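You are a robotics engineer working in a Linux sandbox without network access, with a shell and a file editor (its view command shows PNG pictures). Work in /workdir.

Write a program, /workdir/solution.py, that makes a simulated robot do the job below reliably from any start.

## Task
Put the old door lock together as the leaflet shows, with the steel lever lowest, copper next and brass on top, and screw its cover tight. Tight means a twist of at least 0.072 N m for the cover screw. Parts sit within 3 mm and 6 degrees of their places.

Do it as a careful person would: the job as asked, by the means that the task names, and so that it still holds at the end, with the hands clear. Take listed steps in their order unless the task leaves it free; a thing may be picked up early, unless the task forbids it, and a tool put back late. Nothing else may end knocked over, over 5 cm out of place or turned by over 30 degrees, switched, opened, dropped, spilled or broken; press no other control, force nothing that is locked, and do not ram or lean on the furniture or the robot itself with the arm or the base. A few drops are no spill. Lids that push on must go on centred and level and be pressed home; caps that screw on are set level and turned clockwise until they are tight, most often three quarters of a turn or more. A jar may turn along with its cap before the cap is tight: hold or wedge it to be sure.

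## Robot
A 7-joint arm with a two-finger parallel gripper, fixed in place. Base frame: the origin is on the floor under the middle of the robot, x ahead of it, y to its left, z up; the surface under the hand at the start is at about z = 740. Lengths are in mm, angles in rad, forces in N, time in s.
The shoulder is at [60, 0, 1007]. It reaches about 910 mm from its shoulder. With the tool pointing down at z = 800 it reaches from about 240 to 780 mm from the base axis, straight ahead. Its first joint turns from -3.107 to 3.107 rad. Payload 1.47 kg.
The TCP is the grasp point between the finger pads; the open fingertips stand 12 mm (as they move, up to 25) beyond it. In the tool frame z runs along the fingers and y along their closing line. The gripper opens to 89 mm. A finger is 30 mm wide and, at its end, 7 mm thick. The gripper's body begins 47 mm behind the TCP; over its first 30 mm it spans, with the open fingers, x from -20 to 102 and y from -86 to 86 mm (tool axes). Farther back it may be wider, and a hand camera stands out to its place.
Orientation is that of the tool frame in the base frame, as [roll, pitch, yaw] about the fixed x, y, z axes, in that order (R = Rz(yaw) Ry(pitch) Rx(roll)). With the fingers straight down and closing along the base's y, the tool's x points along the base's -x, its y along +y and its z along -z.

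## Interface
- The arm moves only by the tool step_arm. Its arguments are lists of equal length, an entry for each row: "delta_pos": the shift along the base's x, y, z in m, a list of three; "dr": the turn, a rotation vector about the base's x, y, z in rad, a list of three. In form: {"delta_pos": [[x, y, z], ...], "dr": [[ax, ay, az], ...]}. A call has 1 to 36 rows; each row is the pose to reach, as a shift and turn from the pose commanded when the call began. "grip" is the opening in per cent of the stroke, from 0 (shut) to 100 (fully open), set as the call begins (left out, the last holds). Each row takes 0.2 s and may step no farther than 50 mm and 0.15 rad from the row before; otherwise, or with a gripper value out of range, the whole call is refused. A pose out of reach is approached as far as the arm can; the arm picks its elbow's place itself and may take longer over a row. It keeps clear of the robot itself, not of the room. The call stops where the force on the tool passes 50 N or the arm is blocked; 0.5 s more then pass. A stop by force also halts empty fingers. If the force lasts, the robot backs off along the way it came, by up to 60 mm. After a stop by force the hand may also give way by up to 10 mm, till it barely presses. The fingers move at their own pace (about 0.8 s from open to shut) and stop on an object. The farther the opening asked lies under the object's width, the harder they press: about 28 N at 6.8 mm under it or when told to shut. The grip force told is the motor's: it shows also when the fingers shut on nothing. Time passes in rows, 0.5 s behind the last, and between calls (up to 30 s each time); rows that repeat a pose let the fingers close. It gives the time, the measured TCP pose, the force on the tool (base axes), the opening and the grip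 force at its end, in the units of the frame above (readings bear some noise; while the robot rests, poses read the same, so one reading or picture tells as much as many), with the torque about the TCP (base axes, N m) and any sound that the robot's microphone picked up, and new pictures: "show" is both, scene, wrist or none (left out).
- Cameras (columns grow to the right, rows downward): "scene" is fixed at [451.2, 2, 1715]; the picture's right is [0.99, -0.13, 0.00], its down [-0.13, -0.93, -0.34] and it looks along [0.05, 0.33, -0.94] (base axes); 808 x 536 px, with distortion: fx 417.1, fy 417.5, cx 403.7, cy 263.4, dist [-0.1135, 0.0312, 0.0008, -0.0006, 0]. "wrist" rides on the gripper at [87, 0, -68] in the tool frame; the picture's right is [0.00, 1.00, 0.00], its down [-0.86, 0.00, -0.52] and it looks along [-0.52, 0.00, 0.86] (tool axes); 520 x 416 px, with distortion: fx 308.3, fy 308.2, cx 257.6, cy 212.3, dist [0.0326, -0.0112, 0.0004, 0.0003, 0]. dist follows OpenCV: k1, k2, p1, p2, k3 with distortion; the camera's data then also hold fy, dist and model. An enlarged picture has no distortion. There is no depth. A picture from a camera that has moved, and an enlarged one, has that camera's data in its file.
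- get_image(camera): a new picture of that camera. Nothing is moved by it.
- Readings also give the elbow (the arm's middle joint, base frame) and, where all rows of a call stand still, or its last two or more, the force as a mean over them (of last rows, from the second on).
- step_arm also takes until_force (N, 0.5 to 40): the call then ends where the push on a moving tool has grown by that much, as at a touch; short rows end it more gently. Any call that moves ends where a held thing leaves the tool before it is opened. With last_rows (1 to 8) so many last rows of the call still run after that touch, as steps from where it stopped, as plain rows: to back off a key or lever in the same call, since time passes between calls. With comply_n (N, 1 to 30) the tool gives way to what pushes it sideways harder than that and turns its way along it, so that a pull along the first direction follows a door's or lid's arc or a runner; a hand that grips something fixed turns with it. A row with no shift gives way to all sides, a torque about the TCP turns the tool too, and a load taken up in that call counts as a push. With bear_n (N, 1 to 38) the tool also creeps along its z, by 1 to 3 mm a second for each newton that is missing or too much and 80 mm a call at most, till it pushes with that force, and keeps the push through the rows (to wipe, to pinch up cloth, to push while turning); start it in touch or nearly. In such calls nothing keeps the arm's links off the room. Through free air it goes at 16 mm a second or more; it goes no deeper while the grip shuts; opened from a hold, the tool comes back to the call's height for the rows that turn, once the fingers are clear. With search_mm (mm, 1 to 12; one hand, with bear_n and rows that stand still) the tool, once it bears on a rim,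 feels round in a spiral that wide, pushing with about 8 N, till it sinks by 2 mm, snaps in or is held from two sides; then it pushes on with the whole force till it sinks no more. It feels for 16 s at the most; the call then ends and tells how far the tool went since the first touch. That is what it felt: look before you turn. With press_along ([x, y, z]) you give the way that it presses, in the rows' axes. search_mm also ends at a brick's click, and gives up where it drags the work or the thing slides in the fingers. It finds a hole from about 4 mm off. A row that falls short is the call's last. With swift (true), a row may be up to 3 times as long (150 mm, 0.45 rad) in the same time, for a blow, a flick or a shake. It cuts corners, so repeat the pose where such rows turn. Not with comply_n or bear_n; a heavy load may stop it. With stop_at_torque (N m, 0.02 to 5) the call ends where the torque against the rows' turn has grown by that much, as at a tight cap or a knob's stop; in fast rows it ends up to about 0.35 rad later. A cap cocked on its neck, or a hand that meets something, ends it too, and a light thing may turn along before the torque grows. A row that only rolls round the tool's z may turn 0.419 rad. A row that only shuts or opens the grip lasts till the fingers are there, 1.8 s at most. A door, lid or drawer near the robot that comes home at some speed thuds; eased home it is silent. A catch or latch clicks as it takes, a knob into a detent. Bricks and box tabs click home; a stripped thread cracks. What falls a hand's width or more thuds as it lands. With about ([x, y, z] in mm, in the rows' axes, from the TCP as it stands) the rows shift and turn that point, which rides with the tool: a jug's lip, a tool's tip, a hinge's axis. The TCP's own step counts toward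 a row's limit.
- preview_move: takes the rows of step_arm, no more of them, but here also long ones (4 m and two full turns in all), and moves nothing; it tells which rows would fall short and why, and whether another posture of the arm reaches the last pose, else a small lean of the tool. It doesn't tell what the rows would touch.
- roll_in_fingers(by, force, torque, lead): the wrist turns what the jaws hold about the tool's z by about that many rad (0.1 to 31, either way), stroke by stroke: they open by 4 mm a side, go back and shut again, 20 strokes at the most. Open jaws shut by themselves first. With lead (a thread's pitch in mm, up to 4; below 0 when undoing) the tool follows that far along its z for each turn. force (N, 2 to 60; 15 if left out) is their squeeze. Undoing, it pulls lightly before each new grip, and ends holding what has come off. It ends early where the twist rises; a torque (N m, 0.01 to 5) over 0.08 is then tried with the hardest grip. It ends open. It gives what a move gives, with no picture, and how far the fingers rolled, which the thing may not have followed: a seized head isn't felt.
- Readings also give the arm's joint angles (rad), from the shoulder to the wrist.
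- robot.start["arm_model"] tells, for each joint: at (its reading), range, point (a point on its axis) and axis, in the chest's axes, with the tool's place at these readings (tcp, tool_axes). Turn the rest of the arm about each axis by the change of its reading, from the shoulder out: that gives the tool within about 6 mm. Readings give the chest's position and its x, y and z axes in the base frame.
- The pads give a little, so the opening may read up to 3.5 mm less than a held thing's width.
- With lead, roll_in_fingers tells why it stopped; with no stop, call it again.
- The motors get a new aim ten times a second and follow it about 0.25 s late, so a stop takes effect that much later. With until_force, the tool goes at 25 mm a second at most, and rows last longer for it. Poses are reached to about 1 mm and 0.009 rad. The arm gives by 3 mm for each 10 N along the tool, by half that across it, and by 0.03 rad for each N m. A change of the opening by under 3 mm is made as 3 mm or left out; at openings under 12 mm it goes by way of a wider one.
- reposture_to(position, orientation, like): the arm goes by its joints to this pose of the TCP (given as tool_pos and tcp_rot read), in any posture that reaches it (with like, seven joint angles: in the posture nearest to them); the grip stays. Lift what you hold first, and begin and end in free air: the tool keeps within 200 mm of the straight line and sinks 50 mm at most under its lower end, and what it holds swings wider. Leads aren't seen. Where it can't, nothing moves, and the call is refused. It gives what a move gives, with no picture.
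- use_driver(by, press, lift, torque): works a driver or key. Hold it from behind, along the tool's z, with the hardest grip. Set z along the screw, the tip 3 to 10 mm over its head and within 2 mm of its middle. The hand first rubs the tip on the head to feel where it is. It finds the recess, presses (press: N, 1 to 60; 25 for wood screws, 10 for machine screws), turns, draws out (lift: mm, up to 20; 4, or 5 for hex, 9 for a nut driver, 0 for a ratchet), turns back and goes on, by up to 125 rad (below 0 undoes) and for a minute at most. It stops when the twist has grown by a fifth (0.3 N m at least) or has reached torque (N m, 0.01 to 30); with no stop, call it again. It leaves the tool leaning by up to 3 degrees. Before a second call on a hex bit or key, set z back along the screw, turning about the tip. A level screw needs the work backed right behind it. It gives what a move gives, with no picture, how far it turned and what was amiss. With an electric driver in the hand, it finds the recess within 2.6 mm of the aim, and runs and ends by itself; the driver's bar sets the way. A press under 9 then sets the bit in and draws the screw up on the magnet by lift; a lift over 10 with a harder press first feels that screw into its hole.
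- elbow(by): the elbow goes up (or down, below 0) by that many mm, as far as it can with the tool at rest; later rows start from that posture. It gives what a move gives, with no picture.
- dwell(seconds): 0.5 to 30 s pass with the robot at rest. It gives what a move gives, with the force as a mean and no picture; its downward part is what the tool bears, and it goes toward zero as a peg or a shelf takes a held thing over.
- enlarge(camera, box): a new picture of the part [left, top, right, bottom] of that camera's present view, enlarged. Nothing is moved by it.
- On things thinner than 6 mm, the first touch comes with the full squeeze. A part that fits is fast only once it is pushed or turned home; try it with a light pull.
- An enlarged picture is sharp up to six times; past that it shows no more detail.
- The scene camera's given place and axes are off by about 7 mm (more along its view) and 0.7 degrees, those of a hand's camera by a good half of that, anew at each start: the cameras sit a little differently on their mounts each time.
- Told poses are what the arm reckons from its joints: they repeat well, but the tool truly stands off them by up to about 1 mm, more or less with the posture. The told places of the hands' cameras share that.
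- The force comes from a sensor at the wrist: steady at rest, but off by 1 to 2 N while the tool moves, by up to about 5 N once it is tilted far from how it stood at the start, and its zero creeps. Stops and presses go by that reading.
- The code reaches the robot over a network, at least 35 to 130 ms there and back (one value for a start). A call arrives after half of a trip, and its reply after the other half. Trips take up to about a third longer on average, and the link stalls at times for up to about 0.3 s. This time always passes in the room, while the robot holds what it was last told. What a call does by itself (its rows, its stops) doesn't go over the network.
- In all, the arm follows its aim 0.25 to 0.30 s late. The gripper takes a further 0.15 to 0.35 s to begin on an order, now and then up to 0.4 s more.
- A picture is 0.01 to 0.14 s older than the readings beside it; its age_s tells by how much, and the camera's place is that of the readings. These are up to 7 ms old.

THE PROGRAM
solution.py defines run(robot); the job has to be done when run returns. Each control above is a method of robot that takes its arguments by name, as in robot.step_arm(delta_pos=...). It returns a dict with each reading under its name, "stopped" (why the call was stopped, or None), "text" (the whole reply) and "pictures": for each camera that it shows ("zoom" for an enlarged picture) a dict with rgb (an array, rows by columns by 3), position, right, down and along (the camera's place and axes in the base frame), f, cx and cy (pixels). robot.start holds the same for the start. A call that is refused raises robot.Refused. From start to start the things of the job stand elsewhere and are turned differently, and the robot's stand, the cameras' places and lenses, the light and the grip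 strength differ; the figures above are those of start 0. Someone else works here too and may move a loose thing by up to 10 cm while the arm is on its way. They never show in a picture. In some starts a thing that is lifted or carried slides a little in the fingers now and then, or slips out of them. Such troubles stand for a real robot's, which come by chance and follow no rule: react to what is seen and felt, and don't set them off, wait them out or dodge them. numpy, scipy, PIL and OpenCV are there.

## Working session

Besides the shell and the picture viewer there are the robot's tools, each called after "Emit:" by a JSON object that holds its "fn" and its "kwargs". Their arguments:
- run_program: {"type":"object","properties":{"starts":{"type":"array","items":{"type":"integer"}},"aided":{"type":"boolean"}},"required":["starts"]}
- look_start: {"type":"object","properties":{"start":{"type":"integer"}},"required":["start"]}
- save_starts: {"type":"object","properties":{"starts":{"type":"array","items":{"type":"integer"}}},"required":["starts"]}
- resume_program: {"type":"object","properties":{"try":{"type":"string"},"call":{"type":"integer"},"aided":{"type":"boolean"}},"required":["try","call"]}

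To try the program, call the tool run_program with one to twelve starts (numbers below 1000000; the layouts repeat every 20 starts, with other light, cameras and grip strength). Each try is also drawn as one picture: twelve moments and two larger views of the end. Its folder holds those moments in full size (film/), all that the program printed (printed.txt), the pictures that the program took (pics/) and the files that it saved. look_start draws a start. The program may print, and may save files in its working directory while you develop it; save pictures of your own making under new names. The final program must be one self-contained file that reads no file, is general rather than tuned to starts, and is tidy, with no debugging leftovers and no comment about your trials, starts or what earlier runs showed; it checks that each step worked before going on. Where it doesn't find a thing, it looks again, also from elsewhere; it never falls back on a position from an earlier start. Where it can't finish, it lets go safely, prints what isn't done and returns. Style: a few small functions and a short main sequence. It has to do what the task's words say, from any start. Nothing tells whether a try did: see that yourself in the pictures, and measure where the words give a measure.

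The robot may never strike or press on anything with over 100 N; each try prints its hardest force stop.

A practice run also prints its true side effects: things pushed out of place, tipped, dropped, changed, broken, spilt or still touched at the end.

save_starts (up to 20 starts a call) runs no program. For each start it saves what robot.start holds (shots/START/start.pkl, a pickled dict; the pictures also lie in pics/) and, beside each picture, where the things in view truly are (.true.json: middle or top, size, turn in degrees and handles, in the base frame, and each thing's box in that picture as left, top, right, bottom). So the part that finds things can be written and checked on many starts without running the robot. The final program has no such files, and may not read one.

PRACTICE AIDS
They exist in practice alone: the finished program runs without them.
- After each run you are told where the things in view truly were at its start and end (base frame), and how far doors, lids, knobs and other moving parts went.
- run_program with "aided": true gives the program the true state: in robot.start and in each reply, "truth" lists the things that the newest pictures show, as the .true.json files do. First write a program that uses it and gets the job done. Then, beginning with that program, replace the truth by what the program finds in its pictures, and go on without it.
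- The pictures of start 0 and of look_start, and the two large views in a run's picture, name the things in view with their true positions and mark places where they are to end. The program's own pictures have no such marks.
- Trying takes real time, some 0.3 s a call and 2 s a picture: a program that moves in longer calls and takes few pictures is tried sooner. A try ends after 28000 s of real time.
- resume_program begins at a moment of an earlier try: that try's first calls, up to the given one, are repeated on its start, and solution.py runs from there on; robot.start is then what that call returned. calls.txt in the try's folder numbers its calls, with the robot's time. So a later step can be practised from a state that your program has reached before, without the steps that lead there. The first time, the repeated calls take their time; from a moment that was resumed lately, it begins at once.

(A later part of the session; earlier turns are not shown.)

```bash
cd /workdir; ls; wc -l src/*.py; cat build.sh; cat src/a_shapes.py
```

```text
__pycache__
build.sh
dev
old
pics
runs
shots
solution.py
src
start0
truths.txt
  278 src/a_shapes.py
  139 src/b_vision.py
  183 src/c_arm.py
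  720 src/d_job.py
   88 src/debug.py
   35 src/drop.py
   64 src/exp1.py
   32 src/exp2.py
   19 src/exp3.py
   37 src/flip.py
 1595 total
#!/bin/bash
cd /workdir/src; cat a_shapes.py b_vision.py c_arm.py d_job.py "$@" > ../solution.py; python3 -m py_compile ../solution.py && wc -l ../solution.py
"""Puts the old door lock together as its leaflet shows.

Every part is found by fitting a model of its edges to pictures of the wrist camera, measured again
in the fingers just over its place, let down until it touches, and checked by depth and by sight.
Lengths are in mm, angles in degrees, poses are 4 x 4 matrices in the base frame.
"""
from collections import namedtuple
from contextlib import suppress
from dataclasses import dataclass, field
from functools import cached_property
from itertools import cycle, product

import cv2
import numpy as np
from numpy.linalg import inv, norm
from scipy.ndimage import center_of_mass, maximum_filter1d
from scipy.optimize import least_squares
from scipy.spatial import ConvexHull
from scipy.spatial.transform import Rotation


# ---------------------------------------------------------------- poses and solids

X, Y, UP = np.eye(3)


def pose(x=0, y=0, z=0, *turn):
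    """A shift, and a turn given as a rotation vector."""
    T = np.eye(4)
    T[:3, 3] = x, y, z
    if turn:
        T[:3, :3] = Rotation.from_rotvec(turn, degrees=True).as_matrix()
    return T


def spin(angle):
    return pose(0, 0, 0, 0, 0, angle)


def raised(T, height):
    return pose(0, 0, height) @ T


def turn_of(T):
    return Rotation.from_matrix(T[:3, :3]).as_rotvec(degrees=True)


def apply(T, points):
    return np.asarray(points, float) @ T[:3, :3].T + T[:3, 3]


def unit(v):
    return v / np.maximum(norm(v, axis=-1, keepdims=True), 1e-9)


def angle_between(a, b):
    return np.degrees(np.arccos(np.clip((a * b).sum(-1), -1, 1)))


def swing(a, b):
    """The rotation vector that takes direction a to direction b."""
    return unit(np.cross(a, b)) * angle_between(a, b)


def bearing(v):
    return np.degrees(np.arctan2(v[1], v[0]))


def wrap(angle, period=360):
    return (angle + period / 2) % period - period / 2


def rect(x0, x1, y0, y1):
    return np.array([(x0, y0), (x1, y0), (x1, y1), (x0, y1)], float)


def oval(x, y, width, height=None):
    a = np.linspace(0, 2 * np.pi, 32, endpoint=False)
    return np.c_[x + np.cos(a) * width / 2, y + np.sin(a) * (height or width) / 2]


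def loft(*levels):
    """A body through (outline, z) levels; outlines run anticlockwise."""
    return np.array([np.c_[outline, np.full(len(outline), z)] for outline, z in levels], float)


def prism(outline, z0, z1):
    return loft((outline, z0), (outline, z1))


def box(x0, x1, y0, y1, z0, z1):
    return prism(rect(x0, x1, y0, y1), z0, z1)


def bar(x0, x1, half, height, bevel=0):
    """A box along x with its lower edges chamfered."""
    return loft((rect(x0, x1, 1.2 - half, half - 1.2), 0), (rect(x0, x1, -half, half), 2),
                (rect(x0 + bevel, x1, -half, half), height))


def lathe(x, y, *profile):
    """A round body through (diameter, z) levels."""
    return loft(*[(oval(x, y, diameter), z) for diameter, z in profile])


def rod(x, y, diameter, z0, z1):
    return lathe(x, y, (diameter, z0), (diameter, z1))


def upright(body):
    return body[..., [0, 2, 1]] * [1, -1, 1]


def edges(body, sign):
    """Each edge of a body as its two ends and the normals of its two faces."""
    after = np.roll(body, -1, 1)
    sides = sign * unit(np.cross(after[:-1] - body[1:], after[1:] - body[:-1]))
    cap = np.broadcast_to(unit(np.cross(body[0], after[0]).sum(0)), body[:1].shape)
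    faces = np.concatenate([-cap, sides, cap])
    rings = np.stack([body, after, faces[:-1], faces[1:]], 2)
    ribs = np.stack([body[:-1], body[1:], np.roll(sides, 1, 1), sides], 2)
    return np.concatenate([rings.reshape(-1, 4, 3), ribs.reshape(-1, 4, 3)])


class Shape:
    """Points along the edges of some bodies, and a grid of cells that tells what they hide."""

    def __init__(self, solids, holes=(), cell=0.5):
        self.cell, bodies = cell, [(body, 1) for body in solids] + [(body, -1) for body in holes]
        found = np.concatenate([edges(*body) for body in bodies])
        counts = np.ceil(norm(found[:, 1] - found[:, 0], axis=1) / (3 * cell) + 1e-6).astype(int)
        shares = np.concatenate([(np.arange(n) + 0.5) / n for n in counts])[:, None]
        found = np.repeat(found, counts, 0)
        self.points = found[:, 0] + shares * (found[:, 1] - found[:, 0])
        self.steps = (found[:, 1] - found[:, 0]) / np.repeat(counts, counts)[:, None]
        self.normals = found[:, 2:]
        self.low, self.high = self.points.min(0) - 2 * cell, self.points.max(0) + 2 * cell
        self.bounds = self.low, self.high
        self.middle, self.radius = (self.low + self.high) / 2, norm(self.high - self.low) / 2
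        self.cells = np.zeros(np.ceil((self.high - self.low) / cell).astype(int) + 1, np.uint8)
        for body, sign in bodies:
            self.fill((body - self.low) / cell, int(sign > 0))

    def fill(self, body, value):
        axis = np.ptp(body[0], axis=0).argmin()
        body = body[np.argsort(body[:, 0, axis])]
        levels, layers = body[:, 0, axis], np.moveaxis(self.cells, axis, 0)
        for k in range(int(levels[0] + 0.99), int(levels[-1] + 1.01)):
            place = np.interp(k, levels, np.arange(len(levels)))
            i = min(int(place), len(levels) - 2)
            outline = np.delete(body[i] + (place - i) * (body[i + 1] - body[i]), axis, 1)
            corners = np.rint(outline[:, ::-1] * 16).astype(np.int32)
            layers[k] = cv2.fillPoly(layers[k].copy(), [corners], value, shift=4)

    def at(self, T):
        return apply(T, self.points[::2])

    @cached_property
    def hull(self):
        return self.points[ConvexHull(self.points).vertices]

    @cached_property
    def faces(self):
        """The normals of its hull, each divided by its face's distance from the centre of mass."""
        planes = ConvexHull(self.hull - self.low - self.cell * np.array(center_of_mass(self.cells))).equations
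        return planes[:, :3] / -planes[:, 3:]

    def centred(self, T):
        return pose(*-apply(T, self.middle)[:2]) @ T

    def set_down(self, T):
        """The pose T, shifted till the shape stands on the origin."""
        return raised(self.centred(T), -apply(T, self.hull)[:, 2].min())

    def settled(self, ups):
        """For each direction in which it is stood up, the one that points up once it has toppled to rest."""
        for _ in range(8):
            ups = -unit(self.faces[(ups @ self.faces.T).argmin(1)])
        return ups

    def toppled(self, T):
        """The pose in which it comes to rest on the origin when it is stood there turned as T."""
        return self.set_down(pose(0, 0, 0, *swing(T[:3, :3] @ self.settled(T[2:3, :3])[0], UP)) @ T)

    def holds(self, points):
        i = np.clip(np.rint((points - self.low) / self.cell).astype(int), 0, np.array(self.cells.shape) - 1)
        return self.cells[i[..., 0], i[..., 1], i[..., 2]] > 0

    def hides(self, points, eye):
        rays = eye - points + 1e-6
        a, b = (self.low - points) / rays, (self.high - points) / rays
        first = np.maximum(np.minimum(a, b).max(1), 2 * self.cell / norm(rays, axis=1))
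        last = np.minimum(np.maximum(a, b).min(1), 1)
        hit = last > first
        shares = np.linspace(first[hit], last[hit], 30)[..., None]
        hit[hit] = self.holds(points[hit] + shares * rays[hit]).any(0)
        return hit

    def outline(self, T, eye, others=()):
        """The edge points that show from the eye, past the (shape, pose) pairs in others."""
        own_eye = apply(inv(T), eye)
        front = np.einsum('nkc,nc->nk', self.normals, own_eye - self.points) > 0
        sharp = (self.normals[:, 0] * self.normals[:, 1]).sum(1) < 0.8
        i = np.flatnonzero((front[:, 0] != front[:, 1]) | (sharp & front[:, 0]))
        points = self.points[i] + 1.4 * self.cell * unit((self.normals[i] * front[i, :, None]).sum(1))
        hidden = self.hides(points, own_eye)
        for shape, place in others:
            hidden |= shape.hides(apply(inv(place) @ T, points), apply(inv(place), eye))
        return i[~hidden]


# ---------------------------------------------------------------- the lock

FLOOR = 21  # the case's frame has its origin on its floor, this far over the bench
DOWELS = (-60, 49), (64, -47)
SCREW_AT, PIVOT_AT, HUB_AT, KEY_AT = (-36, 9), (30, -16), (32, 30), (4, -42)


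def case_shape():
    wall = [(-75, -58), (75, -58), (75, 58), (-75, 58), (-75, 39.8), (-71, 39.8), (-71, 54), (71, 54),
            (71, -54), (-71, -54), (-71, -29.9), (-75, -29.9)]
    jig = [box(-95, 95, -78, 78, -FLOOR, -4), box(-30, 30, 58, 72, -4, 6.5), box(-30, 30, -72, -58, -4, 6.5)]
    shell = [box(-75, 75, -58, 58, -4, 0), prism(wall, 0, 16), box(-75, -71, -2.1, 20.1, 0, 16)]
    face = [box(-78, -75, a, b, -4, 16) for a, b in ((-70, -29.9), (-2.1, 20.1), (39.8, 70))]
    fittings = [rod(*SCREW_AT, 11, 0, 16), lathe(*PIVOT_AT, (6, 0), (6, 13), (3.6, 16)),
                rod(*HUB_AT, 27.2, 0, 3.2), rod(*KEY_AT, 12, 0, 2.6), box(0, 3, 22, 38, 0, 6.7),
                rod(23.5, 13.5, 4, 0, 11), rod(40.5, 13.5, 4, 0, 11),
                box(-18, -14, 21.3, 26.3, 0, 10), box(-18, -14, 33.7, 38.7, 0, 10)]
    for dowel in DOWELS:
        fittings += [rod(*dowel, 9, 0, 16), lathe(*dowel, (4.4, 16), (4.4, 20), (2.2, 22.2))]
    holes = [rod(*SCREW_AT, 5, 4, 16), rod(*HUB_AT, 22.8, 0, 3.2), rod(*KEY_AT, 7.2, 0, 2.6)]
    return Shape(jig + shell + face + fittings, holes)


def lever_shape(belly, gate):
    outline = [(-70, -12), (-42, -12), (-32, -belly), (-18, -belly), (-8, -12), (5, -10), (10, -4), (10, 4),
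               (5, 10), (-8, 12), (-70, 12)]
    window = [(-61.8, -4.35), (-40.1, -4.35), (-40.1, 4.35), (-48, 4.35), (-48, gate), (-53.7, gate),
              (-53.7, 4.35), (-61.8, 4.35)]
    return Shape([prism(outline, 0, 3)], [prism(window, 0, 3), rod(0, 0, 6.8, 0, 3)])


def keyhole(x, y):
    a = np.linspace(-2.5, 2.5, 15)
    return np.r_[np.c_[np.cos(a), np.sin(a)] * 3.4, [(-13.3, 1.95), (-13.3, -1.95)]] + (x, y)


def cover_shape():
    solids = [box(-75, 75, -58, 58, 0, 3.2), box(-18, 17.3, -8, -1, 3.2, 15),
              lathe(*HUB_AT, (22, 3.2), (22, 13), (20, 15))]
    holes = [rod(*HUB_AT, 12, 0, 15), rod(*SCREW_AT, 5.6, 0, 3.2), prism(keyhole(*KEY_AT), 0, 3.5)]
    return Shape(solids, holes + [rod(*dowel, 5.2, 0, 3.2) for dowel in DOWELS])


CASE, COVER = case_shape(), cover_shape()
HUB = Shape([rod(0, 0, 22, 0, 15.3), rod(0, 0, 15.6, 15.3, 18.8), box(-3, 3, -19.5, 19.5, 5.8, 13.8)],
            [box(-4.2, 4.2, -4.2, 4.2, 0, 18.8)])
DEAD_BOLT = Shape([bar(-65.5, -31.6, 12.85, 14.1), box(-31.6, 65.5, -10, 10, 0, 3),
                   lathe(-0.6, 0, (5, 3), (5, 13), (3, 15))], [box(44.5, 56.4, -3.5, 3.5, 0, 3)])
LATCH = Shape([bar(-42, -6.4, 9, 14.5, bevel=10.6), bar(-6.4, 36.5, 3.05, 8), bar(36.5, 41.9, 11.05, 12.5)])
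SCREW = Shape([rod(0, 0, 5, 0, 15.5), lathe(0, 0, (8.6, 15.5), (8.6, 18.7), (6.6, 20))])
ROSE = Shape([lathe(0, 0, (46, 0), (46, 7.5), (42, 9.3), (30, 11.1))],
             [lathe(0, 0, (25.4, 0), (23.1, 1.5), (23.1, 11.1))])
KEY = Shape([rod(0, 0, 6, 0, 45), rod(0, 0, 8, 23, 25.5), box(-12, -2.5, -1.5, 1.5, 3, 12),
             upright(prism(oval(0, 55, 28, 22), -2, 2))], [upright(prism(oval(0, 55, 17, 11), -2, 2))])
KNOB = Shape([lathe(0, 0, (4, 0), (7, 1.6)), box(-4, 4, -4, 4, 1.6, 27.5), rod(0, 0, 17.8, 27.5, 45),
              lathe(0, 0, (18, 45), (43, 51.4), (45.6, 52.8), (50.2, 58.3), (50.2, 59.7), (39.5, 70.3), (36.5, 71.4),
                    (20, 73.6))])
DRIVER = Shape([lathe(0, 0, *profile)[..., [2, 0, 1]] for profile in (
    [(1.8, 0), (5.2, 2), (6, 3.8), (6, 15.7)], [(6, 15.7), (6, 100)],
    [(12, 100), (20, 101.7), (24.3, 104.5), (26.3, 109.5), (24.4, 119), (25, 126)],
    [(25, 126), (30.3, 141), (32.2, 153), (33, 195), (27, 200), (14, 203.5)])])
RACK = Shape([box(-100, 100, -25, 25, 0, 24)])
TRAY = Shape([box(-50, 50, -80, 80, 0, 5)])
RAILS = Shape([box(-37, -29, -80, 80, 5, 14), box(29, 37, -80, 80, 5, 14)])
LEAFLET = Shape([loft(*[(rect(-210, 210, 0.52 * z, 193 - z / 5), z) for z in np.linspace(0, 266, 25)])], cell=1.5)
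FINGER = Shape([box(-15.5, 15.5, -0.3, 7.5, 0, 41), loft((rect(-7, 7, 0, 14), 7), (rect(-8, 8, 0, 15), 35)),
                loft((rect(-16, 16, -1, 14), 41), (rect(-18, 18, -1, 45), 75))])
```

```bash
cd /workdir; cat src/b_vision.py
```

```text
# ---------------------------------------------------------------- seeing

class Picture:
    def __init__(self, data, mount):
        self.rgb, self.f = data['rgb'], data['f']
        self.lens = np.array([[self.f, 0, data['cx']], [0, data.get('fy', self.f), data['cy']], [0, 0, 1]])
        if 'dist' in data:
            self.rgb = cv2.undistort(self.rgb, self.lens, np.array(data['dist']))
        axes = Rotation.from_matrix(np.c_[data['right'], data['down'], data['along']])
        self.camera = pose(*data['position'], *axes.as_rotvec(degrees=True)) @ mount
        soft = cv2.GaussianBlur(self.rgb.astype(np.float32), (0, 0), 1.0)
        self.slopes = [cv2.Sobel(soft, -1, 1, 0) / 8, cv2.Sobel(soft, -1, 0, 1) / 8]
        self.grain = 4 * np.median(norm(self.slopes[0], axis=2)) + 0.3

    def project(self, points):
        """Pixels of points given in the camera's frame."""
        return (points / np.maximum(points[..., 2:], 1) @ self.lens.T)[..., :2]

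    def outline(self, shape, T, others):
        i = shape.outline(T, self.camera[:3, 3], others)
        pixels = self.project(apply(inv(self.camera) @ T, shape.points[i]))
        return i[((pixels > 3) & (pixels < np.array(self.rgb.shape[1::-1]) - 4)).all(1)]

    def directions(self, blur, wide):
        """How much more clearly an edge runs through each pixel than all about it, for each of twelve directions."""
        gx, gy = self.slopes
        strength = (gx * gx + gy * gy).sum(2) + self.grain ** 2
        sharp = (gy * gy - gx * gx).sum(2) / strength, -2 * (gx * gy).sum(2) / strength
        cos, sin = (cv2.GaussianBlur(c, (0, 0), blur) - cv2.blur(c, (int(wide) | 1,) * 2) for c in sharp)
        return [np.float32(cos * np.cos(a) + sin * np.sin(a)) for a in np.arange(12) * np.pi / 6]


def nearest_edges(picture, shape, i, C, reach):
    """For points i of a shape at C in the camera's frame: the nearest edge's pixel, normal, clearness and length."""
    points = apply(C, shape.points[i])
    pixels, scale = picture.project(points), picture.f / points[:, 2]
    steps = picture.project(apply(C, shape.points[i] + shape.steps[i])) - pixels
    along = unit(steps)
    across = along[:, ::-1] * [1, -1]
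    spread = np.maximum(reach * scale, 1.0)
    half = int(2.5 * np.median(spread)) + 2
    offsets = np.arange(-half, half + 1)
    lines = np.float32(pixels[:, None] + offsets[:, None] * across[:, None])
    gx, gy = (cv2.remap(slope, lines, None, cv2.INTER_LINEAR) for slope in picture.slopes)
    steep, skew = (norm(gx * d[:, None, :1] + gy * d[:, None, 1:], axis=2) for d in (across, along))
    a, b, c = steep[:, :-2], steep[:, 1:-1], steep[:, 2:]
    offsets = offsets[1:-1] + np.clip((c - a) / np.maximum(2 * (2 * b - a - c), 1e-6), -0.5, 0.5)
    clear = np.maximum(b - 1.5 * skew[:, 1:-1], 0) ** 2
    clear = (b >= a) * (b > c) * clear / (clear + picture.grain ** 2) * np.exp(-0.5 * (offsets / spread[:, None]) ** 2)
    best = np.arange(len(i)), clear.argmax(1)
    return pixels + offsets[best][:, None] * across, across / scale[:, None], clear[best], norm(steps, axis=1) / scale


def adjust(shape, views, place, x, sigma, reach):
    """Refines x, expected within sigma of zero, till the shape at place(x, picture) lies on the views' edges.

    Views are (picture, edge points) pairs. Returns x and the share of the outline that the pictures bear out,
    in all and in the direction where that is least.
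    """
    for reach in np.geomspace(reach, 0.25, 8):
        normal, pull = np.diag(sigma ** -2.0), -x / sigma ** 2
        borne, whole = np.zeros((2, 2)), np.eye(2) / 100
        for picture, i in views:
            edge, across, clear, length = nearest_edges(picture, shape, i, place(x, picture), reach)
            misses = np.array([((picture.project(apply(place(x + d, picture), shape.points[i])) - edge) * across).sum(1)
                               for d in np.eye(len(x) + 1, len(x), -1) * 0.01])
            slopes = (misses[1:] - misses[0]) / 0.01
            weighted = slopes * clear * length / (10 * np.maximum(reach, norm(across, axis=1)) ** 2)
            normal, pull = normal + weighted @ slopes.T, pull - weighted @ misses[0]
            sides = unit(across).T
            borne, whole = borne + sides * clear * length @ sides.T, whole + sides * length @ sides.T
        x = x + np.linalg.solve(normal, pull)
    share = borne.trace() / whole.trace() if whole.trace() > 15 else 0.0
    return x, share, np.linalg.eigvals(inv(whole) @ borne).real.min()


def guesses(picture, shape, frame, T, sigma, others, count):
    """Tries the two freest shifts and the freest turn of a frame that carries the shape at T.

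    Returns the offsets at which the outline meets most edges, with their scores, and the step between tries.
    """
    shifts, turn = np.argsort(sigma[:3])[1:], 3 + np.argmax(sigma[3:])
    to_camera, carried = inv(picture.camera) @ frame, inv(frame) @ T
    scale = picture.f / max(apply(to_camera @ carried, shape.middle)[2], 50)
    step = np.clip(sigma[:3].max() / 12, 0.4, 0.4 * np.sqrt(shape.radius))
    grids = [np.arange(-n, n + 1) * step for n in np.int32(2.5 * sigma[shifts] / step)]
    sweep = min(180, 2.5 * sigma[turn])
    angles = np.linspace(-sweep, sweep, 2 * int(np.radians(sweep) * shape.radius / (2 * step)) + 3)
    directions, axes = picture.directions(0.6 * step * scale, (25 + 3 * step) * scale), to_camera[:3, shifts]
    unlikely = np.add.outer((grids[1] / sigma[shifts[1]]) ** 2, (grids[0] / sigma[shifts[0]]) ** 2)
    tries = []
    for angle in angles:
        x = np.eye(6)[turn] * angle
        C = to_camera @ pose(*x) @ carried
        i = picture.outline(shape, picture.camera @ C, others)
        points = apply(C, shape.points[i])
        steps = picture.project(apply(C, shape.points[i] + shape.steps[i])) - picture.project(points)
        lengths = np.cumsum(np.r_[1e-9, norm(steps, axis=1)])
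        score = np.zeros(unlikely.shape, np.float32)
        for k in np.searchsorted(lengths, np.linspace(0, lengths[-1], 92)[1:-1])[:90 * len(i)] - 1:
            H = picture.lens @ np.c_[axes * step, points[k] + axes @ [grids[0][0], grids[1][0]]]
            direction = directions[round(bearing(steps[k]) / 15) % 12]
            score += cv2.warpPerspective(direction, H, score.shape[::-1], flags=cv2.WARP_INVERSE_MAP)
        score = score / 90 - 0.005 * (unlikely + (angle / sigma[turn]) ** 2)
        peaks = np.argwhere(score == cv2.dilate(score, np.ones((7, 7))))
        for row, column in peaks[np.argsort(-score[tuple(peaks.T)])[:count]]:
            x[shifts] = grids[0][column], grids[1][row]
            tries.append((score[row, column], x.copy()))
    best, ends = [], np.array([shape.low, shape.high])
    for score, x in sorted(tries, key=lambda t: -t[0]):
        if len(best) < count and all(norm(apply(pose(*x) @ carried, ends) - apply(pose(*y) @ carried, ends)) > 4 * step
                                     for _, y in best):
            best.append((score, x))
    return best, step


def locate(pictures, shape, T, sigma, others, frame=None, wary=False):
    """Where a shape expected at T is, and how well it fits; sigma is the doubt along and about a frame's axes.

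    A wary fit is not taken in by edges that all run one way.
    """
    if frame is None:
        frame = pose(*apply(T, shape.middle), 0, 0, bearing(T[:3, 0]))
    sigma, carried = np.maximum(sigma, 1e-3), inv(frame) @ T
    starts, step = guesses(pictures[0], shape, frame, T, sigma, others, 3)
    drift = 1e-3 + norm((pictures[-1].camera - pictures[0].camera)[:3, 3]) / 100  # of the camera, between the views
    sigma, fits = np.r_[sigma, drift, drift], [(T, 0.0)]

    def place(x, picture):
        return pose(*x[6:] * (picture is not pictures[0])) @ inv(picture.camera) @ frame @ pose(*x[:6]) @ carried
    for _, x in starts:
        views = [(p, p.outline(shape, frame @ pose(*x) @ carried, others)) for p in pictures]
        views = [view for view in views if len(view[1])]
        x, fit, least = adjust(shape, views, place, np.r_[x, 0, 0], sigma, 1.2 * step)
        fit = min(fit, 1.6 * least) if wary else fit
        fits.append((frame @ pose(*x[:6]) @ carried, fit - 0.003 * ((x / sigma) ** 2).sum()))
    return max(fits, key=lambda found: found[1])
```

```bash
cd /workdir; cat src/c_arm.py
```

```text
# ---------------------------------------------------------------- the hand

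DOWN = pose(0, 0, 0, 180, 0, 0)
STROKE = 89.0


class Trouble(Exception):
    """A step did not work."""


def hand_pose(point, heading, lean=(0, 0, 0)):
    """The tool pointing down with its camera toward heading, then leant by a level rotation vector."""
    return pose(*point, *lean) @ spin(heading) @ DOWN


def lean_of(T):
    return swing(-UP, T[:3, 2])


def heading_of(T):
    return bearing((pose(0, 0, 0, *-lean_of(T)) @ T)[:3, 0])


def wrist_roll(T):
    """The camera's side, counted from the side away from the robot; the wrist cannot pass 180."""
    return wrap(heading_of(T) - bearing(T[:3, 3]))


def path(start, goal, pace):
    """Poses pace mm apart on a straight line, with the wrist turning the way that its joint allows."""
    shift, lean = (goal - start)[:3, 3], lean_of(goal) - lean_of(start)
    roll = wrist_roll(goal) - wrist_roll(start) + wrap(bearing(goal[:3, 3]) - bearing(start[:3, 3]))
    count = int(max(norm(shift) / pace, (abs(roll) + norm(lean)) / 7)) + 1
    return [hand_pose(start[:3, 3] + share * shift, heading_of(start) + share * roll, lean_of(start) + share * lean)
            for share in np.linspace(0, 1, count + 1)[1:]]


def fingertips(width):
    """How far the fingertips stand beyond the TCP; they swing on 60 mm links."""
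    return np.sqrt(60 ** 2 - (width / 2 - 7) ** 2) - 35.1


def hand_boxes(width):
    """The room that fingers, links, body, camera and wrist take, as pairs of corners in the tool's frame."""
    gap, tip = width / 2, fingertips(width)
    right = np.array([[(-15, gap, tip - 41), (15, gap + 7, tip)], [(-8, gap, tip - 41), (8, gap + 14.5, tip - 7)],
                      [(-20, 0, -77), (20, max(65, gap + 42), tip - 45)], [(-20, 0, -77), (102, 25, -47)],
                      [(-45, 0, -200), (102, 50, -77)], [(-60, 0, -310), (60, 60, -200)]])
    return np.sort(np.stack([right, right * [1, -1, 1]], 1).reshape(-1, 2, 3), axis=1)


def clash(T, boxes, points, margin):
    """How many of the points lie in or near boxes carried at T."""
    points, boxes = apply(inv(T), points), np.add(boxes, [[-margin], [margin]])
    points = points[((points > boxes[:, 0].min(0)) & (points < boxes[:, 1].max(0))).all(1)]
    return ((points > boxes[:, :1]) & (points < boxes[:, 1:])).all(2).sum()


def bottom(T, boxes):
    """The height of the lowest corner of boxes carried at T."""
    return T[2, 3] + (np.array(boxes) * T[2, :3]).min(1).sum(1).min()


def deepest(T, boxes):
    """The highest top that the hand can be over at T: its fingers may press on it a little, the rest keeps off."""
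    return min(bottom(T, boxes[:4]) + 3, bottom(T, boxes[4:]) - 5)


class Hand:
    def __init__(self, robot):
        self.robot, self.mount = robot, np.eye(4)
        self.read(robot.start)
        start = Picture(robot.start['pictures']['wrist'], self.mount)
        self.told_camera, self.lens = inv(self.pose) @ start.camera, start.lens
        self.size = np.array(start.rgb.shape[1::-1])
        self.shoulder = np.add(robot.start['chest position'], robot.start['arm_model']['point'][1])

    def read(self, reply):
        """Takes in a reply; tells whether its call ran to the end."""
        self.reply, self.width = reply, reply['width']
        self.pose = pose(*reply['tool_pos'], *Rotation.from_euler('xyz', reply['tcp_rot']).as_rotvec(degrees=True))
        return not reply['stopped']

    def reaches(self, T):
        wrist = apply(inv(T), self.shoulder) + [0, 0, 247]
        return (norm(wrist) > 270 and np.hypot(norm(wrist[:2]) - 76, wrist[2]) < 638
                and abs(wrist_roll(T)) < 160 and norm(lean_of(T)) < 75)

    def reposture(self, T):
        """Goes to a pose in free air, with the arm in its plain posture."""
        plain = [np.radians(bearing(T[:3, 3])), -0.3, 0, 2, 0, 1, 0]
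        angles = Rotation.from_matrix(T[:3, :3]).as_euler('xyz')
        self.read(self.robot.reposture_to(position=T[:3, 3].tolist(), orientation=angles.tolist(), like=plain))

    def follow(self, poses, **options):
        """Runs through poses as seen from the measured one; tells whether nothing stopped the hand."""
        origin = self.pose
        for k in range(0, len(poses), 30):
            rows = poses[k:k + 30]
            shifts = [((T - origin)[:3, 3] / 1000).tolist() for T in rows]
            turns = [np.radians(turn_of(T @ inv(origin))).tolist() for T in rows]
            if not self.read(self.robot.step_arm(delta_pos=shifts, dr=turns, **options)):
                return False
            origin = rows[-1]
        return True

    def run_along(self, poses):
        if not self.follow(poses + poses[-1:] * 2):
            raise Trouble(self.reply['stopped'])
        if norm((self.pose - poses[-1])[:3, 3]) + norm(turn_of(inv(self.pose) @ poses[-1])) > 10:
            raise Trouble('the arm fell short')

    def go(self, goal, pace=30):
        self.run_along(path(self.pose, goal, pace))

    def rise(self, height):
        goal = raised(self.pose, height)
        return self.follow(path(self.pose, goal, 8) + [goal] * 2)

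    def settle(self, goal):
        """Goes to a pose and corrects what the readings show to be left over."""
        for _ in range(5):
            self.go(goal, pace=10)
            left = inv(goal) @ self.pose
            if norm(left[:2, 3]) < 0.2 and abs(left[2, 3]) < 0.4 and norm(turn_of(left)) < 0.2:
                break

    def lower(self, goal, beyond=0, up=UP):
        """Comes down the line through goal till it touches, at most so far beyond; returns the way left to goal."""
        start = (self.pose - goal)[:3, 3] @ up
        for height in np.linspace(start, -beyond, int(abs(start + beyond) / 9) + 2)[1:]:
            if not self.follow(path(self.pose, pose(*height * up) @ goal, 2), until_force=4):
                break
        return (self.pose - goal)[:3, 3] @ up

    def turn(self, angle, **options):
        """Turns clockwise, as seen from above; tells whether nothing stopped the hand."""
        shares = np.r_[np.linspace(0, 1, int(abs(angle) / 8.55) + 2)[1:], 1]
        turns = np.outer(shares, -UP * np.radians(angle))
        return self.read(self.robot.step_arm(delta_pos=(0 * turns).tolist(), dr=turns.tolist(), **options))

    def lift_elbow(self):
        """Brings the elbow up and away from the robot's body, with the tool at rest."""
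        for _ in range(8):
            height = self.reply['elbow'][2]
            self.read(self.robot.elbow(by=100))
            if self.reply['elbow'][2] < height + 1:
                break

    def grip(self, width):
        if abs(min(width, STROKE) - self.width) > 3:
            self.follow([self.pose] * 3, grip=float(min(width / STROKE * 100, 100)))

    def holds(self):
        """Whether something is between the fingers once they are at rest."""
        self.follow([self.pose] * 5)
        return self.width > 1.5

    def fingers(self):
        return [(FINGER, self.pose @ spin(side) @ pose(0, self.width / 2, fingertips(self.width), 0, 180, 0))
                for side in (0, 180)]

    def look(self, points=None, margin=0.0):
        """A picture that frames the points with margin mm about them, or the camera's whole view."""
        low, high = np.zeros(2), self.size
        if points is not None:
            seen = apply(inv(self.pose @ self.told_camera @ self.mount), points)
            depth = np.maximum(seen[:, 2:], 20)
            pixels = np.clip((seen / depth @ self.lens.T)[:, :2], 0, self.size)
            span = np.ptp(pixels, axis=0) + 2 * margin * self.lens[0, 0] / depth.mean()
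            half = self.size * np.clip((span / self.size).max(), 1 / 6, 1) / 2
            middle = np.clip((pixels.min(0) + pixels.max(0)) / 2, half, self.size - half)
            low, high = middle - half, middle + half
        reply = self.robot.enlarge(camera='wrist', box=[int(v) for v in (*low, *high)])
        return Picture(reply['pictures']['zoom'], self.mount)

    def viewpoint(self, target, distance):
        """The pose that has the camera straight over the target, with the fingers out of the way."""
        T = hand_pose((0, 0, 0), bearing(target)) @ pose(0, 0, 0, 0, 24, 0)
        T[:3, 3] = target + distance * UP - T[:3, :3] @ self.told_camera[:3, 3]
        return T
```

```bash
cd /workdir; sed -n 1,380p src/d_job.py
```

```text
# ---------------------------------------------------------------- the things on the bench

PLAY = 9      # how much wider than a thing the fingers open where there is room
DETOUR = 100  # the cost of first laying a thing elsewhere, against 1 for each degree that the hand leans
LEANS = np.arange(-66, 67, 3)
LEANING = [DOWN @ pose(0, 0, 0, 0, lean, 0) for lean in LEANS]

# A way to take a thing: a turn that leaves it as it is, the tool's pose in its frame, its width
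# between the pads, the play on top of that, and whether it can be worked with.
Hold = namedtuple('Hold', 'turn tool width play works')


@dataclass
class Grip:
    """How a thing is held for work."""
    tips: tuple     # where on the thing the fingertips go
    heading: float  # the camera's side, in the thing's frame
    width: float
    pitches: tuple = (0,)
    rolls: tuple = (0,)

    def tool(self, pitch, roll):
        """The tool's pose in the thing's frame; a leaning hand stands higher, for its fingers' corners."""
        lift = np.abs(np.sin(np.radians([pitch, roll]))) @ [15, self.width / 2 + 11]
        return (hand_pose(self.tips + lift * UP, self.heading) @ pose(0, 0, 0, roll, 0, 0)
                @ pose(0, 0, 0, 0, pitch, 0) @ pose(0, 0, -fingertips(self.width)))


@dataclass
class Pinch:
    """Two faces by which a thing can be lifted and turned over, however it lies."""
    middle: tuple
    axis: np.ndarray
    width: float
    sink: float  # how far the fingers reach down past the middle
    cost: float = 0

    def tool(self, up, side, pitch):
        """The tool's pose in the thing's frame, for the direction that is up in that frame."""
        frame, corner = pose(*self.middle), 1 if pitch >= 0 else -1
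        across = side * unit(np.cross(up, self.axis))
        frame[:3, :3] = np.c_[across, side * self.axis, np.cross(across, side * self.axis)]
        return (frame @ pose(-corner * max(0, 15 - abs(pitch) / 3), 0, self.sink, 0, pitch, 0)
                @ pose(15 * corner, 0, -fingertips(self.width)))


@dataclass(eq=False)
class Thing:
    name: str
    shape: Shape
    grip: Grip = None
    base: 'Thing' = None     # what it goes into
    seat: tuple = None       # its place there
    hover: float = 20        # the height over its seat from which it is let down
    slack: float = 2.5       # the height over its seat at which it may be let go
    symmetry: int = 1
    pinches: list = ()
    sides: list = (pose(),)  # how it can lie on a flat top, the usual way first
    level: float = 0         # the height over the bench at which it is first looked for
    in_rack: tuple = None
    pose: np.ndarray = None
    home: np.ndarray = None
    lost: bool = False
    last_seen: tuple = (0, -140)
    failed: list = field(default_factory=list)

    def points(self):
        return self.shape.at(self.pose)

    def turns(self):
        """The turns about its z that leave it as it is."""
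        return [spin(k * 360 / self.symmetry) for k in range(self.symmetry)]

    def resting(self):
        return [self.shape.centred(T) for T in self.sides]

    def sits(self, place, shift=2.5, turn=5):
        off = norm(apply(self.pose, self.shape.middle) - apply(place, self.shape.middle))
        return off < shift and any(norm(turn_of(inv(place) @ self.pose @ S)) < turn for S in self.turns())

    def grips(self):
        """The holds to work with, each after its cost."""
        grip = self.grip
        return [(abs(pitch - grip.pitches[0]) + abs(roll) + 10 * (PLAY - play),
                 Hold(turn, grip.tool(pitch, roll), grip.width, play, True))
                for turn, pitch, roll, play in product(self.turns(), grip.pitches, grip.rolls, (PLAY, 5))]

    def release(self, tool, width):
        """The best way to lay it on the origin from a hold: the cost, where it is let go and where it then lies."""
        shape, boxes = self.shape, hand_boxes(width + 5)
        poses = np.array(LEANING) @ inv(tool)
        ups = poses[:, 2, :3]
        rests = shape.settled(ups)
        falls = np.maximum((ups @ shape.hull.T).min(1) + poses[:, 2, 3] - [deepest(T, boxes) for T in LEANING], 0)
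        sides = np.array([(side @ turn)[2, :3] for side in self.resting() for turn in self.turns()])
        wrong = np.interp(angle_between(rests, UP), [20, 90, 180], [0, 330, 440])
        wrong = maximum_filter1d(wrong + 1000 * ((rests @ sides.T).max(1) < 0.9), 9)
        costs = wrong + 1.4 * angle_between(ups, rests) + 5 * falls + 0.3 * abs(LEANS)
        k = costs.argmin()
        loose = spin(-bearing(shape.toppled(poses[k])[:3, 0])) @ poses[k]
        rest = shape.toppled(loose) if wrong[k] else self.resting()[0]
        return costs[k], raised(shape.set_down(loose), falls[k]), rest


def rolled(shape, *angles):
    """How a shape comes to rest when it is rolled about its x."""
    return [shape.toppled(pose(0, 0, 0, angle, 0, 0)) for angle in angles]


def tipped(shape, *angles):
    """How a shape comes to rest when it is turned about its z and tipped over."""
    return [shape.toppled(pose(0, 0, 0, 0, 90, 0) @ spin(angle)) for angle in angles]


def across(height, angles, *measures):
    """Pinches across the z axis of a thing."""
    return [Pinch((0, 0, height), spin(angle)[:3, 1], *measures) for angle in angles]


def lever(case, name, belly, gate, height):
    shape, waist = lever_shape(belly, gate), 6 - belly / 2
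    return Thing(f'{name} lever', shape, Grip((-25, waist, -1.5), 180, 12 + belly),
                 case, (*PIVOT_AT, height), hover=23 - height, slack=2, level=14, sides=rolled(shape, 0, 180),
                 pinches=[Pinch((-56, 0, 1.5), Y, 24, 3), Pinch((-25, waist, 1.5), Y, 12 + belly, 3),
                          Pinch((-3, 0, 1.5), Y, 23, 3), Pinch((-30, 0, 1.5), X, 80, 3)])


def lock_parts(case):
    """The parts in the leaflet's order."""
    hub = Thing('hub', HUB, Grip((0, 2, 5), 90, 22, range(0, 21, 5)), case, (*HUB_AT, 0), hover=22, symmetry=2,
                sides=rolled(HUB, 0, 180) + tipped(HUB, 0, 27, -27),
                pinches=[Pinch((0, 0, 9.4), X, 22, 8), Pinch((0, 0, 9.4), UP, 18.8, 8),
                         Pinch((0, 0, 9.8), Y, 39, 10, 30), *across(9.8, (27, -27), 37.5, 10, 120)])
    dead_bolt = Thing('dead bolt', DEAD_BOLT, Grip((3, 0, -1), 180, 20), case, (-20.5, -16, 0), hover=24,
                      sides=rolled(DEAD_BOLT, 0, 180, 90, -90),
                      pinches=[Pinch((-46, 0, 7), Y, 25.7, 6), Pinch((-46, 0, 7), UP, 14.3, 8),
                               Pinch((-48.5, 0, 10.5), X, 33.9, 3), Pinch((-10, 0, 1.5), Y, 20, 3),
                               Pinch((48, 0, 1.5), Y, 20, 3, 80)])
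    latch = Thing('latch bolt', LATCH, Grip((11, 0, 2), 180, 6), case, (-46.5, 30, 0), hover=24, slack=8.5,
                  sides=rolled(LATCH, 0, 180, 90, -90),
                  pinches=[Pinch((-19, 0, 7), Y, 18, 6), Pinch((-19, 0, 7), UP, 14.5, 7), Pinch((12, 0, 4), Y, 6, 3),
                           *(Pinch((39.2, y, z), X, 5.5, 3.5) for y, z in ((8, 6), (-8, 6), (0, 12)))])
    cover = Thing('cover', COVER, Grip((0, -4.5, 5), 180, 7), case, (0, 0, 16.5), hover=13,
                  pinches=[Pinch((0, -4.5, 9), Y, 7, 4)])
    return [
        hub, dead_bolt, latch, lever(case, 'steel', 13.6, 6.9, 3), lever(case, 'copper', 14.7, 7.7, 6),
        lever(case, 'brass', 16, 8.4, 9), cover,
        Thing('screw', SCREW, Grip((0, 0, 13), 150, 8.6), cover, (*SCREW_AT, -8), hover=18, symmetry=8,
              in_rack=(-77.5, 0, 16), sides=tipped(SCREW, 0), pinches=across(18, range(0, 180, 45), 8.6, 4)),
        Thing('rose', ROSE, Grip((0, 6, -1), 90, 46, range(0, 21, 5)), cover, (*HUB_AT, 3.2), symmetry=12,
              sides=rolled(ROSE, 0, 180), pinches=[Pinch((0, 0, 4), Y, 46, 5)]),
        Thing('knob', KNOB, Grip((0, 0, 50), 90, 50.4), cover, (*HUB_AT, -13.3), hover=35, symmetry=4,
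              in_rack=(67.5, 0, 4), sides=tipped(KNOB, 0, 22, 45, 68), pinches=across(59, range(0, 180, 15), 50.4, 14)),
        Thing('key', KEY, Grip((0, 0, 48), 180, 4), cover, (*KEY_AT, -16), hover=26,
              in_rack=(-12.5, 0, 4), sides=tipped(KEY, 90, -90), pinches=[Pinch((0, 0, 53.5), X, 28, 2.5)])]


def metal(picture, T):
    """What a lever at T is made of, by its colour."""
    face = np.mgrid[-36:-8:2, -8:9:2, 3:4].reshape(3, -1).T
    pixels = np.float32(picture.project(apply(inv(picture.camera) @ T, face)))
    red, green, blue = np.median(cv2.remap(picture.rgb, pixels[None], None, cv2.INTER_LINEAR)[0], axis=0) + 1
    return 'steel' if blue > 0.6 * red else 'brass' if green > 0.6 * red else 'copper'


def best(fits):
    return max(fits, key=lambda found: found[1])


def cheapest(options, extra):
    """The best of (cost, option) pairs, with an extra cost that is worked out only where it may matter."""
    least, chosen = np.inf, None
    for cost, option in sorted(options, key=lambda pair: pair[0]):
        if cost < least and (cost := cost + extra(option)) < least:
            least, chosen = cost, option
    return least, chosen


# ---------------------------------------------------------------- finding and carrying them

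SPOTS = (-210, 130), (-210, -70), (0, -140), (240, -90), (240, 130), (20, 150)  # looked at, about the case
ATTEMPTS = 8
BENCH = range(-280, 281, 20), range(-140, 181, 20)  # where, about the case, things may be laid
FALLEN = ((0,), (14,), (28,), (42,), (18, 0, 18, 0), (18, 0, -18, 0), (24, 0, 34, 0), (24, 0, -34, 0),
          (20, 28, 0, 0), (20, -28, 0, 0))  # the levels and tilts at which a lost thing is looked for


class Bench:
    def __init__(self, robot):
        self.hand, self.table, self.load, self.held = Hand(robot), 740, None, None
        self.case, self.leaflet = Thing('case', CASE), Thing('leaflet', LEAFLET)
        self.rack, self.tray, self.rails = Thing('rack', RACK), Thing('tray', TRAY), Thing('rails', RAILS)
        self.driver = Thing('screwdriver', DRIVER, Grip((148, 0, -13), 180, 32, (60, 55), (0, 8, -8)),
                            sides=[pose(0, 0, 7.5, 0, -2.7, 0)], pinches=[Pinch((150, 0, 0), Y, 32, 10)])
        self.parts = lock_parts(self.case)
        self.screw, self.twist = next(part for part in self.parts if part.shape is SCREW), 0
        self.todo, self.distances = list(self.parts), cycle((260, 220, 330))
        self.things = [self.case, self.leaflet, self.rack, self.tray, self.rails, self.driver, *self.parts]

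    def known(self, but):
        return [thing for thing in self.things if thing.pose is not None and thing is not but]

    def obstacles(self, but):
        points = np.concatenate([thing.points() for thing in self.known(but)])
        return points[points[:, 2] > self.table + 2]

    def sight(self, thing, T, sigma, pictures=None, **options):
        """Where a thing expected at T is seen, past the others and the fingers, and how well it fits."""
        pictures = pictures or [self.hand.look(thing.shape.at(T), 3 + 2 * max(sigma[:3]))]
        others = [(other.shape, other.pose) for other in self.known(thing)] + self.hand.fingers()
        return locate(pictures, thing.shape, T, sigma, others, **options)

    def travel(self, goal):
        """Up, across and down, no higher than the hand and its load need to clear all that is known."""
        hand, points = self.hand, self.obstacles(self.load)
        bodies = [(np.eye(4), hand_boxes(hand.width))]
        if self.load:
            bodies.append((self.held, [self.load.shape.bounds]))

        def way_at(height, pace):
            return [raised(T, max(0, *(height - bottom(T @ body, boxes) for body, boxes in bodies)))
                    for T in [hand.pose] + path(hand.pose, goal, pace)]
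        for height in self.table + np.arange(45, 300, 10):
            if not any(clash(T @ body, boxes, points, 5) for T in way_at(height, 12) for body, boxes in bodies):
                break
        way = way_at(height, 30)
        hand.run_along(path(hand.pose, way[0], 15) + way + path(way[-1], goal, 15))

    def find_case(self):
        """Looks down at the bench, first ahead and then to the sides, until the case shows."""
        hand, side = self.hand, bearing(self.hand.pose[:3, 3])
        for aside in 0, 35, -35, 70, -70, 15, -15, 105, -105:
            spot = spin(side + aside) @ pose(560, 0, self.table + FLOOR)
            T = hand.viewpoint(spot[:3, 3], 420)
            if aside == 0:
                hand.reposture(T)
            hand.go(T)
            score, x = guesses(hand.look(), CASE, spot, spot, np.array([80, 100, 0.1, 0.1, 0.1, 1e3]), (), 1)[0][0]
            if score > 0.1:
                T = spot @ pose(*x)
                close = [hand.look(CASE.at(T), 25)]
                T, fit = best(self.sight(self.case, raised(T, z) @ spin(turn), [4, 4, 3, 0.3, 0.3, 1.5], close)
                              for z in (-8, 0, 8) for turn in (0, 180))
                if fit > 0.45:
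                    return T
        raise Trouble('the case was not found')

    def calibrate(self, rough):
        """Finds how the camera sits on the hand, from turns of the wrist over the case and a touch of its floor."""
        hand, views = self.hand, []
        side, over = bearing(rough[:3, 0]), apply(rough, (-10, -10, 80))
        for heading, height in (90, 70), (90, 0), (-10, 0), (190, 0):
            hand.go(hand_pose(over + height * UP, side + heading))
            close = [hand.look(CASE.at(rough), 15)]
            T, _ = best(self.sight(self.case, raised(rough, z), [6, 6, 3, 0.5, 0.5, 1], close) for z in (-8, -4, 0, 4, 8))
            T, fit = self.sight(self.case, T, [1, 1, 1, 0.5, 0.5, 0.5], close)
            if fit > 0.4:
                views.append((close[0].camera, T))
                rough = raised(rough, (T - rough)[2, 3])
        if len(views) < 3:
            raise Trouble('the case could not be measured')
        marks, sigma = CASE.points[::200], np.r_[5, 5, 5, 0.5, 0.5, 0.5, 10, 10, 10, 0.5, 0.5, 2]

        def misses(x):
            seen = [apply(camera @ pose(*x[:6]) @ inv(camera) @ T, marks) for camera, T in views]
            return np.r_[x / sigma, np.ravel(seen - apply(rough @ pose(*x[6:]), marks))]
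        x = least_squares(misses, np.zeros(12)).x
        case = rough @ pose(*x[6:])
        floor = hand_pose(apply(case, (-12, -14, 0)) + fingertips(14) * UP, side + 180)
        hand.grip(14)
        hand.go(raised(floor, 30))
        error = hand.lower(floor, beyond=15)
        hand.rise(40)
        if abs(error) > 12:
            raise Trouble('the floor of the case was not felt where it was seen')
        hand.mount = inv(hand.told_camera) @ pose(0, 0, -error) @ hand.told_camera @ pose(*x[:6])
        self.table = case[2, 3] + error - FLOOR
        self.case.pose = pose(*case[:2, 3], self.table + FLOOR) @ spin(bearing(case[:3, 0]))

    def look_over(self, place, distance):
        """A picture from straight over a place about the case, and that place's frame on the bench."""
        spot = self.case.pose @ pose(*place, -FLOOR)
        self.travel(self.hand.viewpoint(spot[:3, 3], distance))
        self.hand.grip(STROKE)
        return self.hand.look(), spot

    def find_leaflet(self):
        """The leaflet leans behind the case, where the hand has to keep clear of it."""
        for distance in 420, 500:
            picture, spot = self.look_over((0, 170), distance)
            T, fit = self.sight(self.leaflet, spot @ pose(0, 35), [70, 25, 0.1, 0, 0, 7], [picture], frame=spot @ pose(0, 35))
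            if fit > 0.3:
                self.leaflet.pose = T
                break

    def shown(self, thing, T, picture):
        """The share of a thing at T that the picture would show. It has to lie by itself or, if lost, on anything."""
        shape, others = thing.shape, [(other.shape, other.pose) for other in self.known(thing)]
        if thing.lost:
            under = np.concatenate([shape.at(raised(T, -depth)) for depth in (3, 6, 9)])
            can_be = under[:, 2].min() < self.table or any(
                other.holds(apply(inv(place), under)).any() for other, place in others)
        else:
            can_be = not any(clash(place, [other.bounds], apply(T, [shape.middle]), 0) for other, place in others)
        return can_be * len(picture.outline(shape, T, others)) / len(shape.outline(T, picture.camera[:3, 3]))

    def match(self, thing, tries, sigma, pictures):
        """The pose near one of the tries that the pictures bear out best, with what is hidden counting against it."""
        def near(T, sigma):
            T, fit = self.sight(thing, T, sigma, pictures, wary=True)
            return T, fit * np.mean([self.shown(thing, T, picture) for picture in pictures])
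        found = best(near(T, sigma) for T in tries)
        return best([found, near(found[0], np.minimum(sigma, 2))])

    def candidates(self, thing, picture, spot):
        """The poses near a spot that a closer look bears out for the thing."""
        shape, rough = thing.shape, []
        sides, levels, sigma = thing.resting(), FALLEN, [6, 6, 5, 4, 4, 5]
        if not thing.lost:
            sides, levels, sigma = sides[:1], [[thing.level]], [2.5, 2.5, 1, 0.5, 0.5, 3]
        for level, side in *product(levels, sides[:1]), *product(levels[:1], sides[1:]):
            T = spot @ pose(0, 0, *level) @ side
            for score, x in guesses(picture, shape, spot, T, np.array([75, 60, 0.1, 0.1, 0.1, 1e3]), (), 8)[0]:
                place = spot @ pose(*x) @ pose(0, 0, *level)
                if score > 0.16 and self.shown(thing, place @ side, picture) > 0.7:
                    rough.append((score, place))
        for _, place in sorted(rough, key=lambda guess: -guess[0])[:6]:
            close = [self.hand.look(shape.at(place @ sides[0]), 15)]
            T, fit = self.match(thing, [place @ spin(turn) @ side for side in sides for turn in (0, 180)], sigma, close)
            if 'lever' not in thing.name or thing.name.startswith(metal(close[0], T)):
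                yield T, fit

    def survey(self, wanted, places, distance):
        """Looks over places about the case until the wanted things are clearly seen."""
        fits = dict.fromkeys(wanted, 0.45)
        for place in places:
            missing = sorted((thing for thing in fits if fits[thing] < 0.6), key=lambda thing: -thing.shape.radius)
            if not missing:
                break
            picture, spot = self.look_over(place, distance)
            for thing in missing:
                for T, fit in self.candidates(thing, picture, spot):
                    if fit > fits[thing]:
                        thing.pose, fits[thing] = T, fit
                    if fit > 0.6:
                        break

    def take_stock(self):
        """Finds the things where they are laid out; the rack has the knob at its end away from the case."""
        rack, wanted = self.rack, [self.tray, self.rack, self.driver, *self.parts]
        for distance in 300, 240, 360:
            if rack.pose is None:
                self.survey([thing for thing in wanted if thing.pose is None and not thing.in_rack], SPOTS, distance)
        if rack.pose is None:
            raise Trouble('the rack was not found')
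        if rack.pose[:3, 0] @ (rack.pose - self.case.pose)[:3, 3] < 0:
            rack.pose = rack.pose @ spin(180)
        self.rails.pose = self.tray.pose
        for part in self.parts:
            if part.in_rack:
                part.pose = rack.pose @ pose(*part.in_rack)

    def lose(self, thing):
        """Notes that a thing is not where it was; it may have fallen on others."""
        thing.last_seen = apply(inv(self.case.pose) @ thing.pose, thing.shape.middle)[:2]
        thing.pose, thing.lost = None, True

    def search(self, thing):
        """Looks for a missing thing, first where it was last seen and each time from another height."""
        places = sorted([thing.last_seen, *SPOTS], key=lambda place: norm(np.subtract(place, thing.last_seen)))
        thing.lost = True
        if thing.in_rack:
            thing.pose = self.standing(thing)
        if thing.pose is None:
            self.survey([thing], places, next(self.distances))
            thing.pose = None if thing.pose is None else self.inspect(thing)
        if thing.pose is None:
            raise Trouble('it was not found')
```

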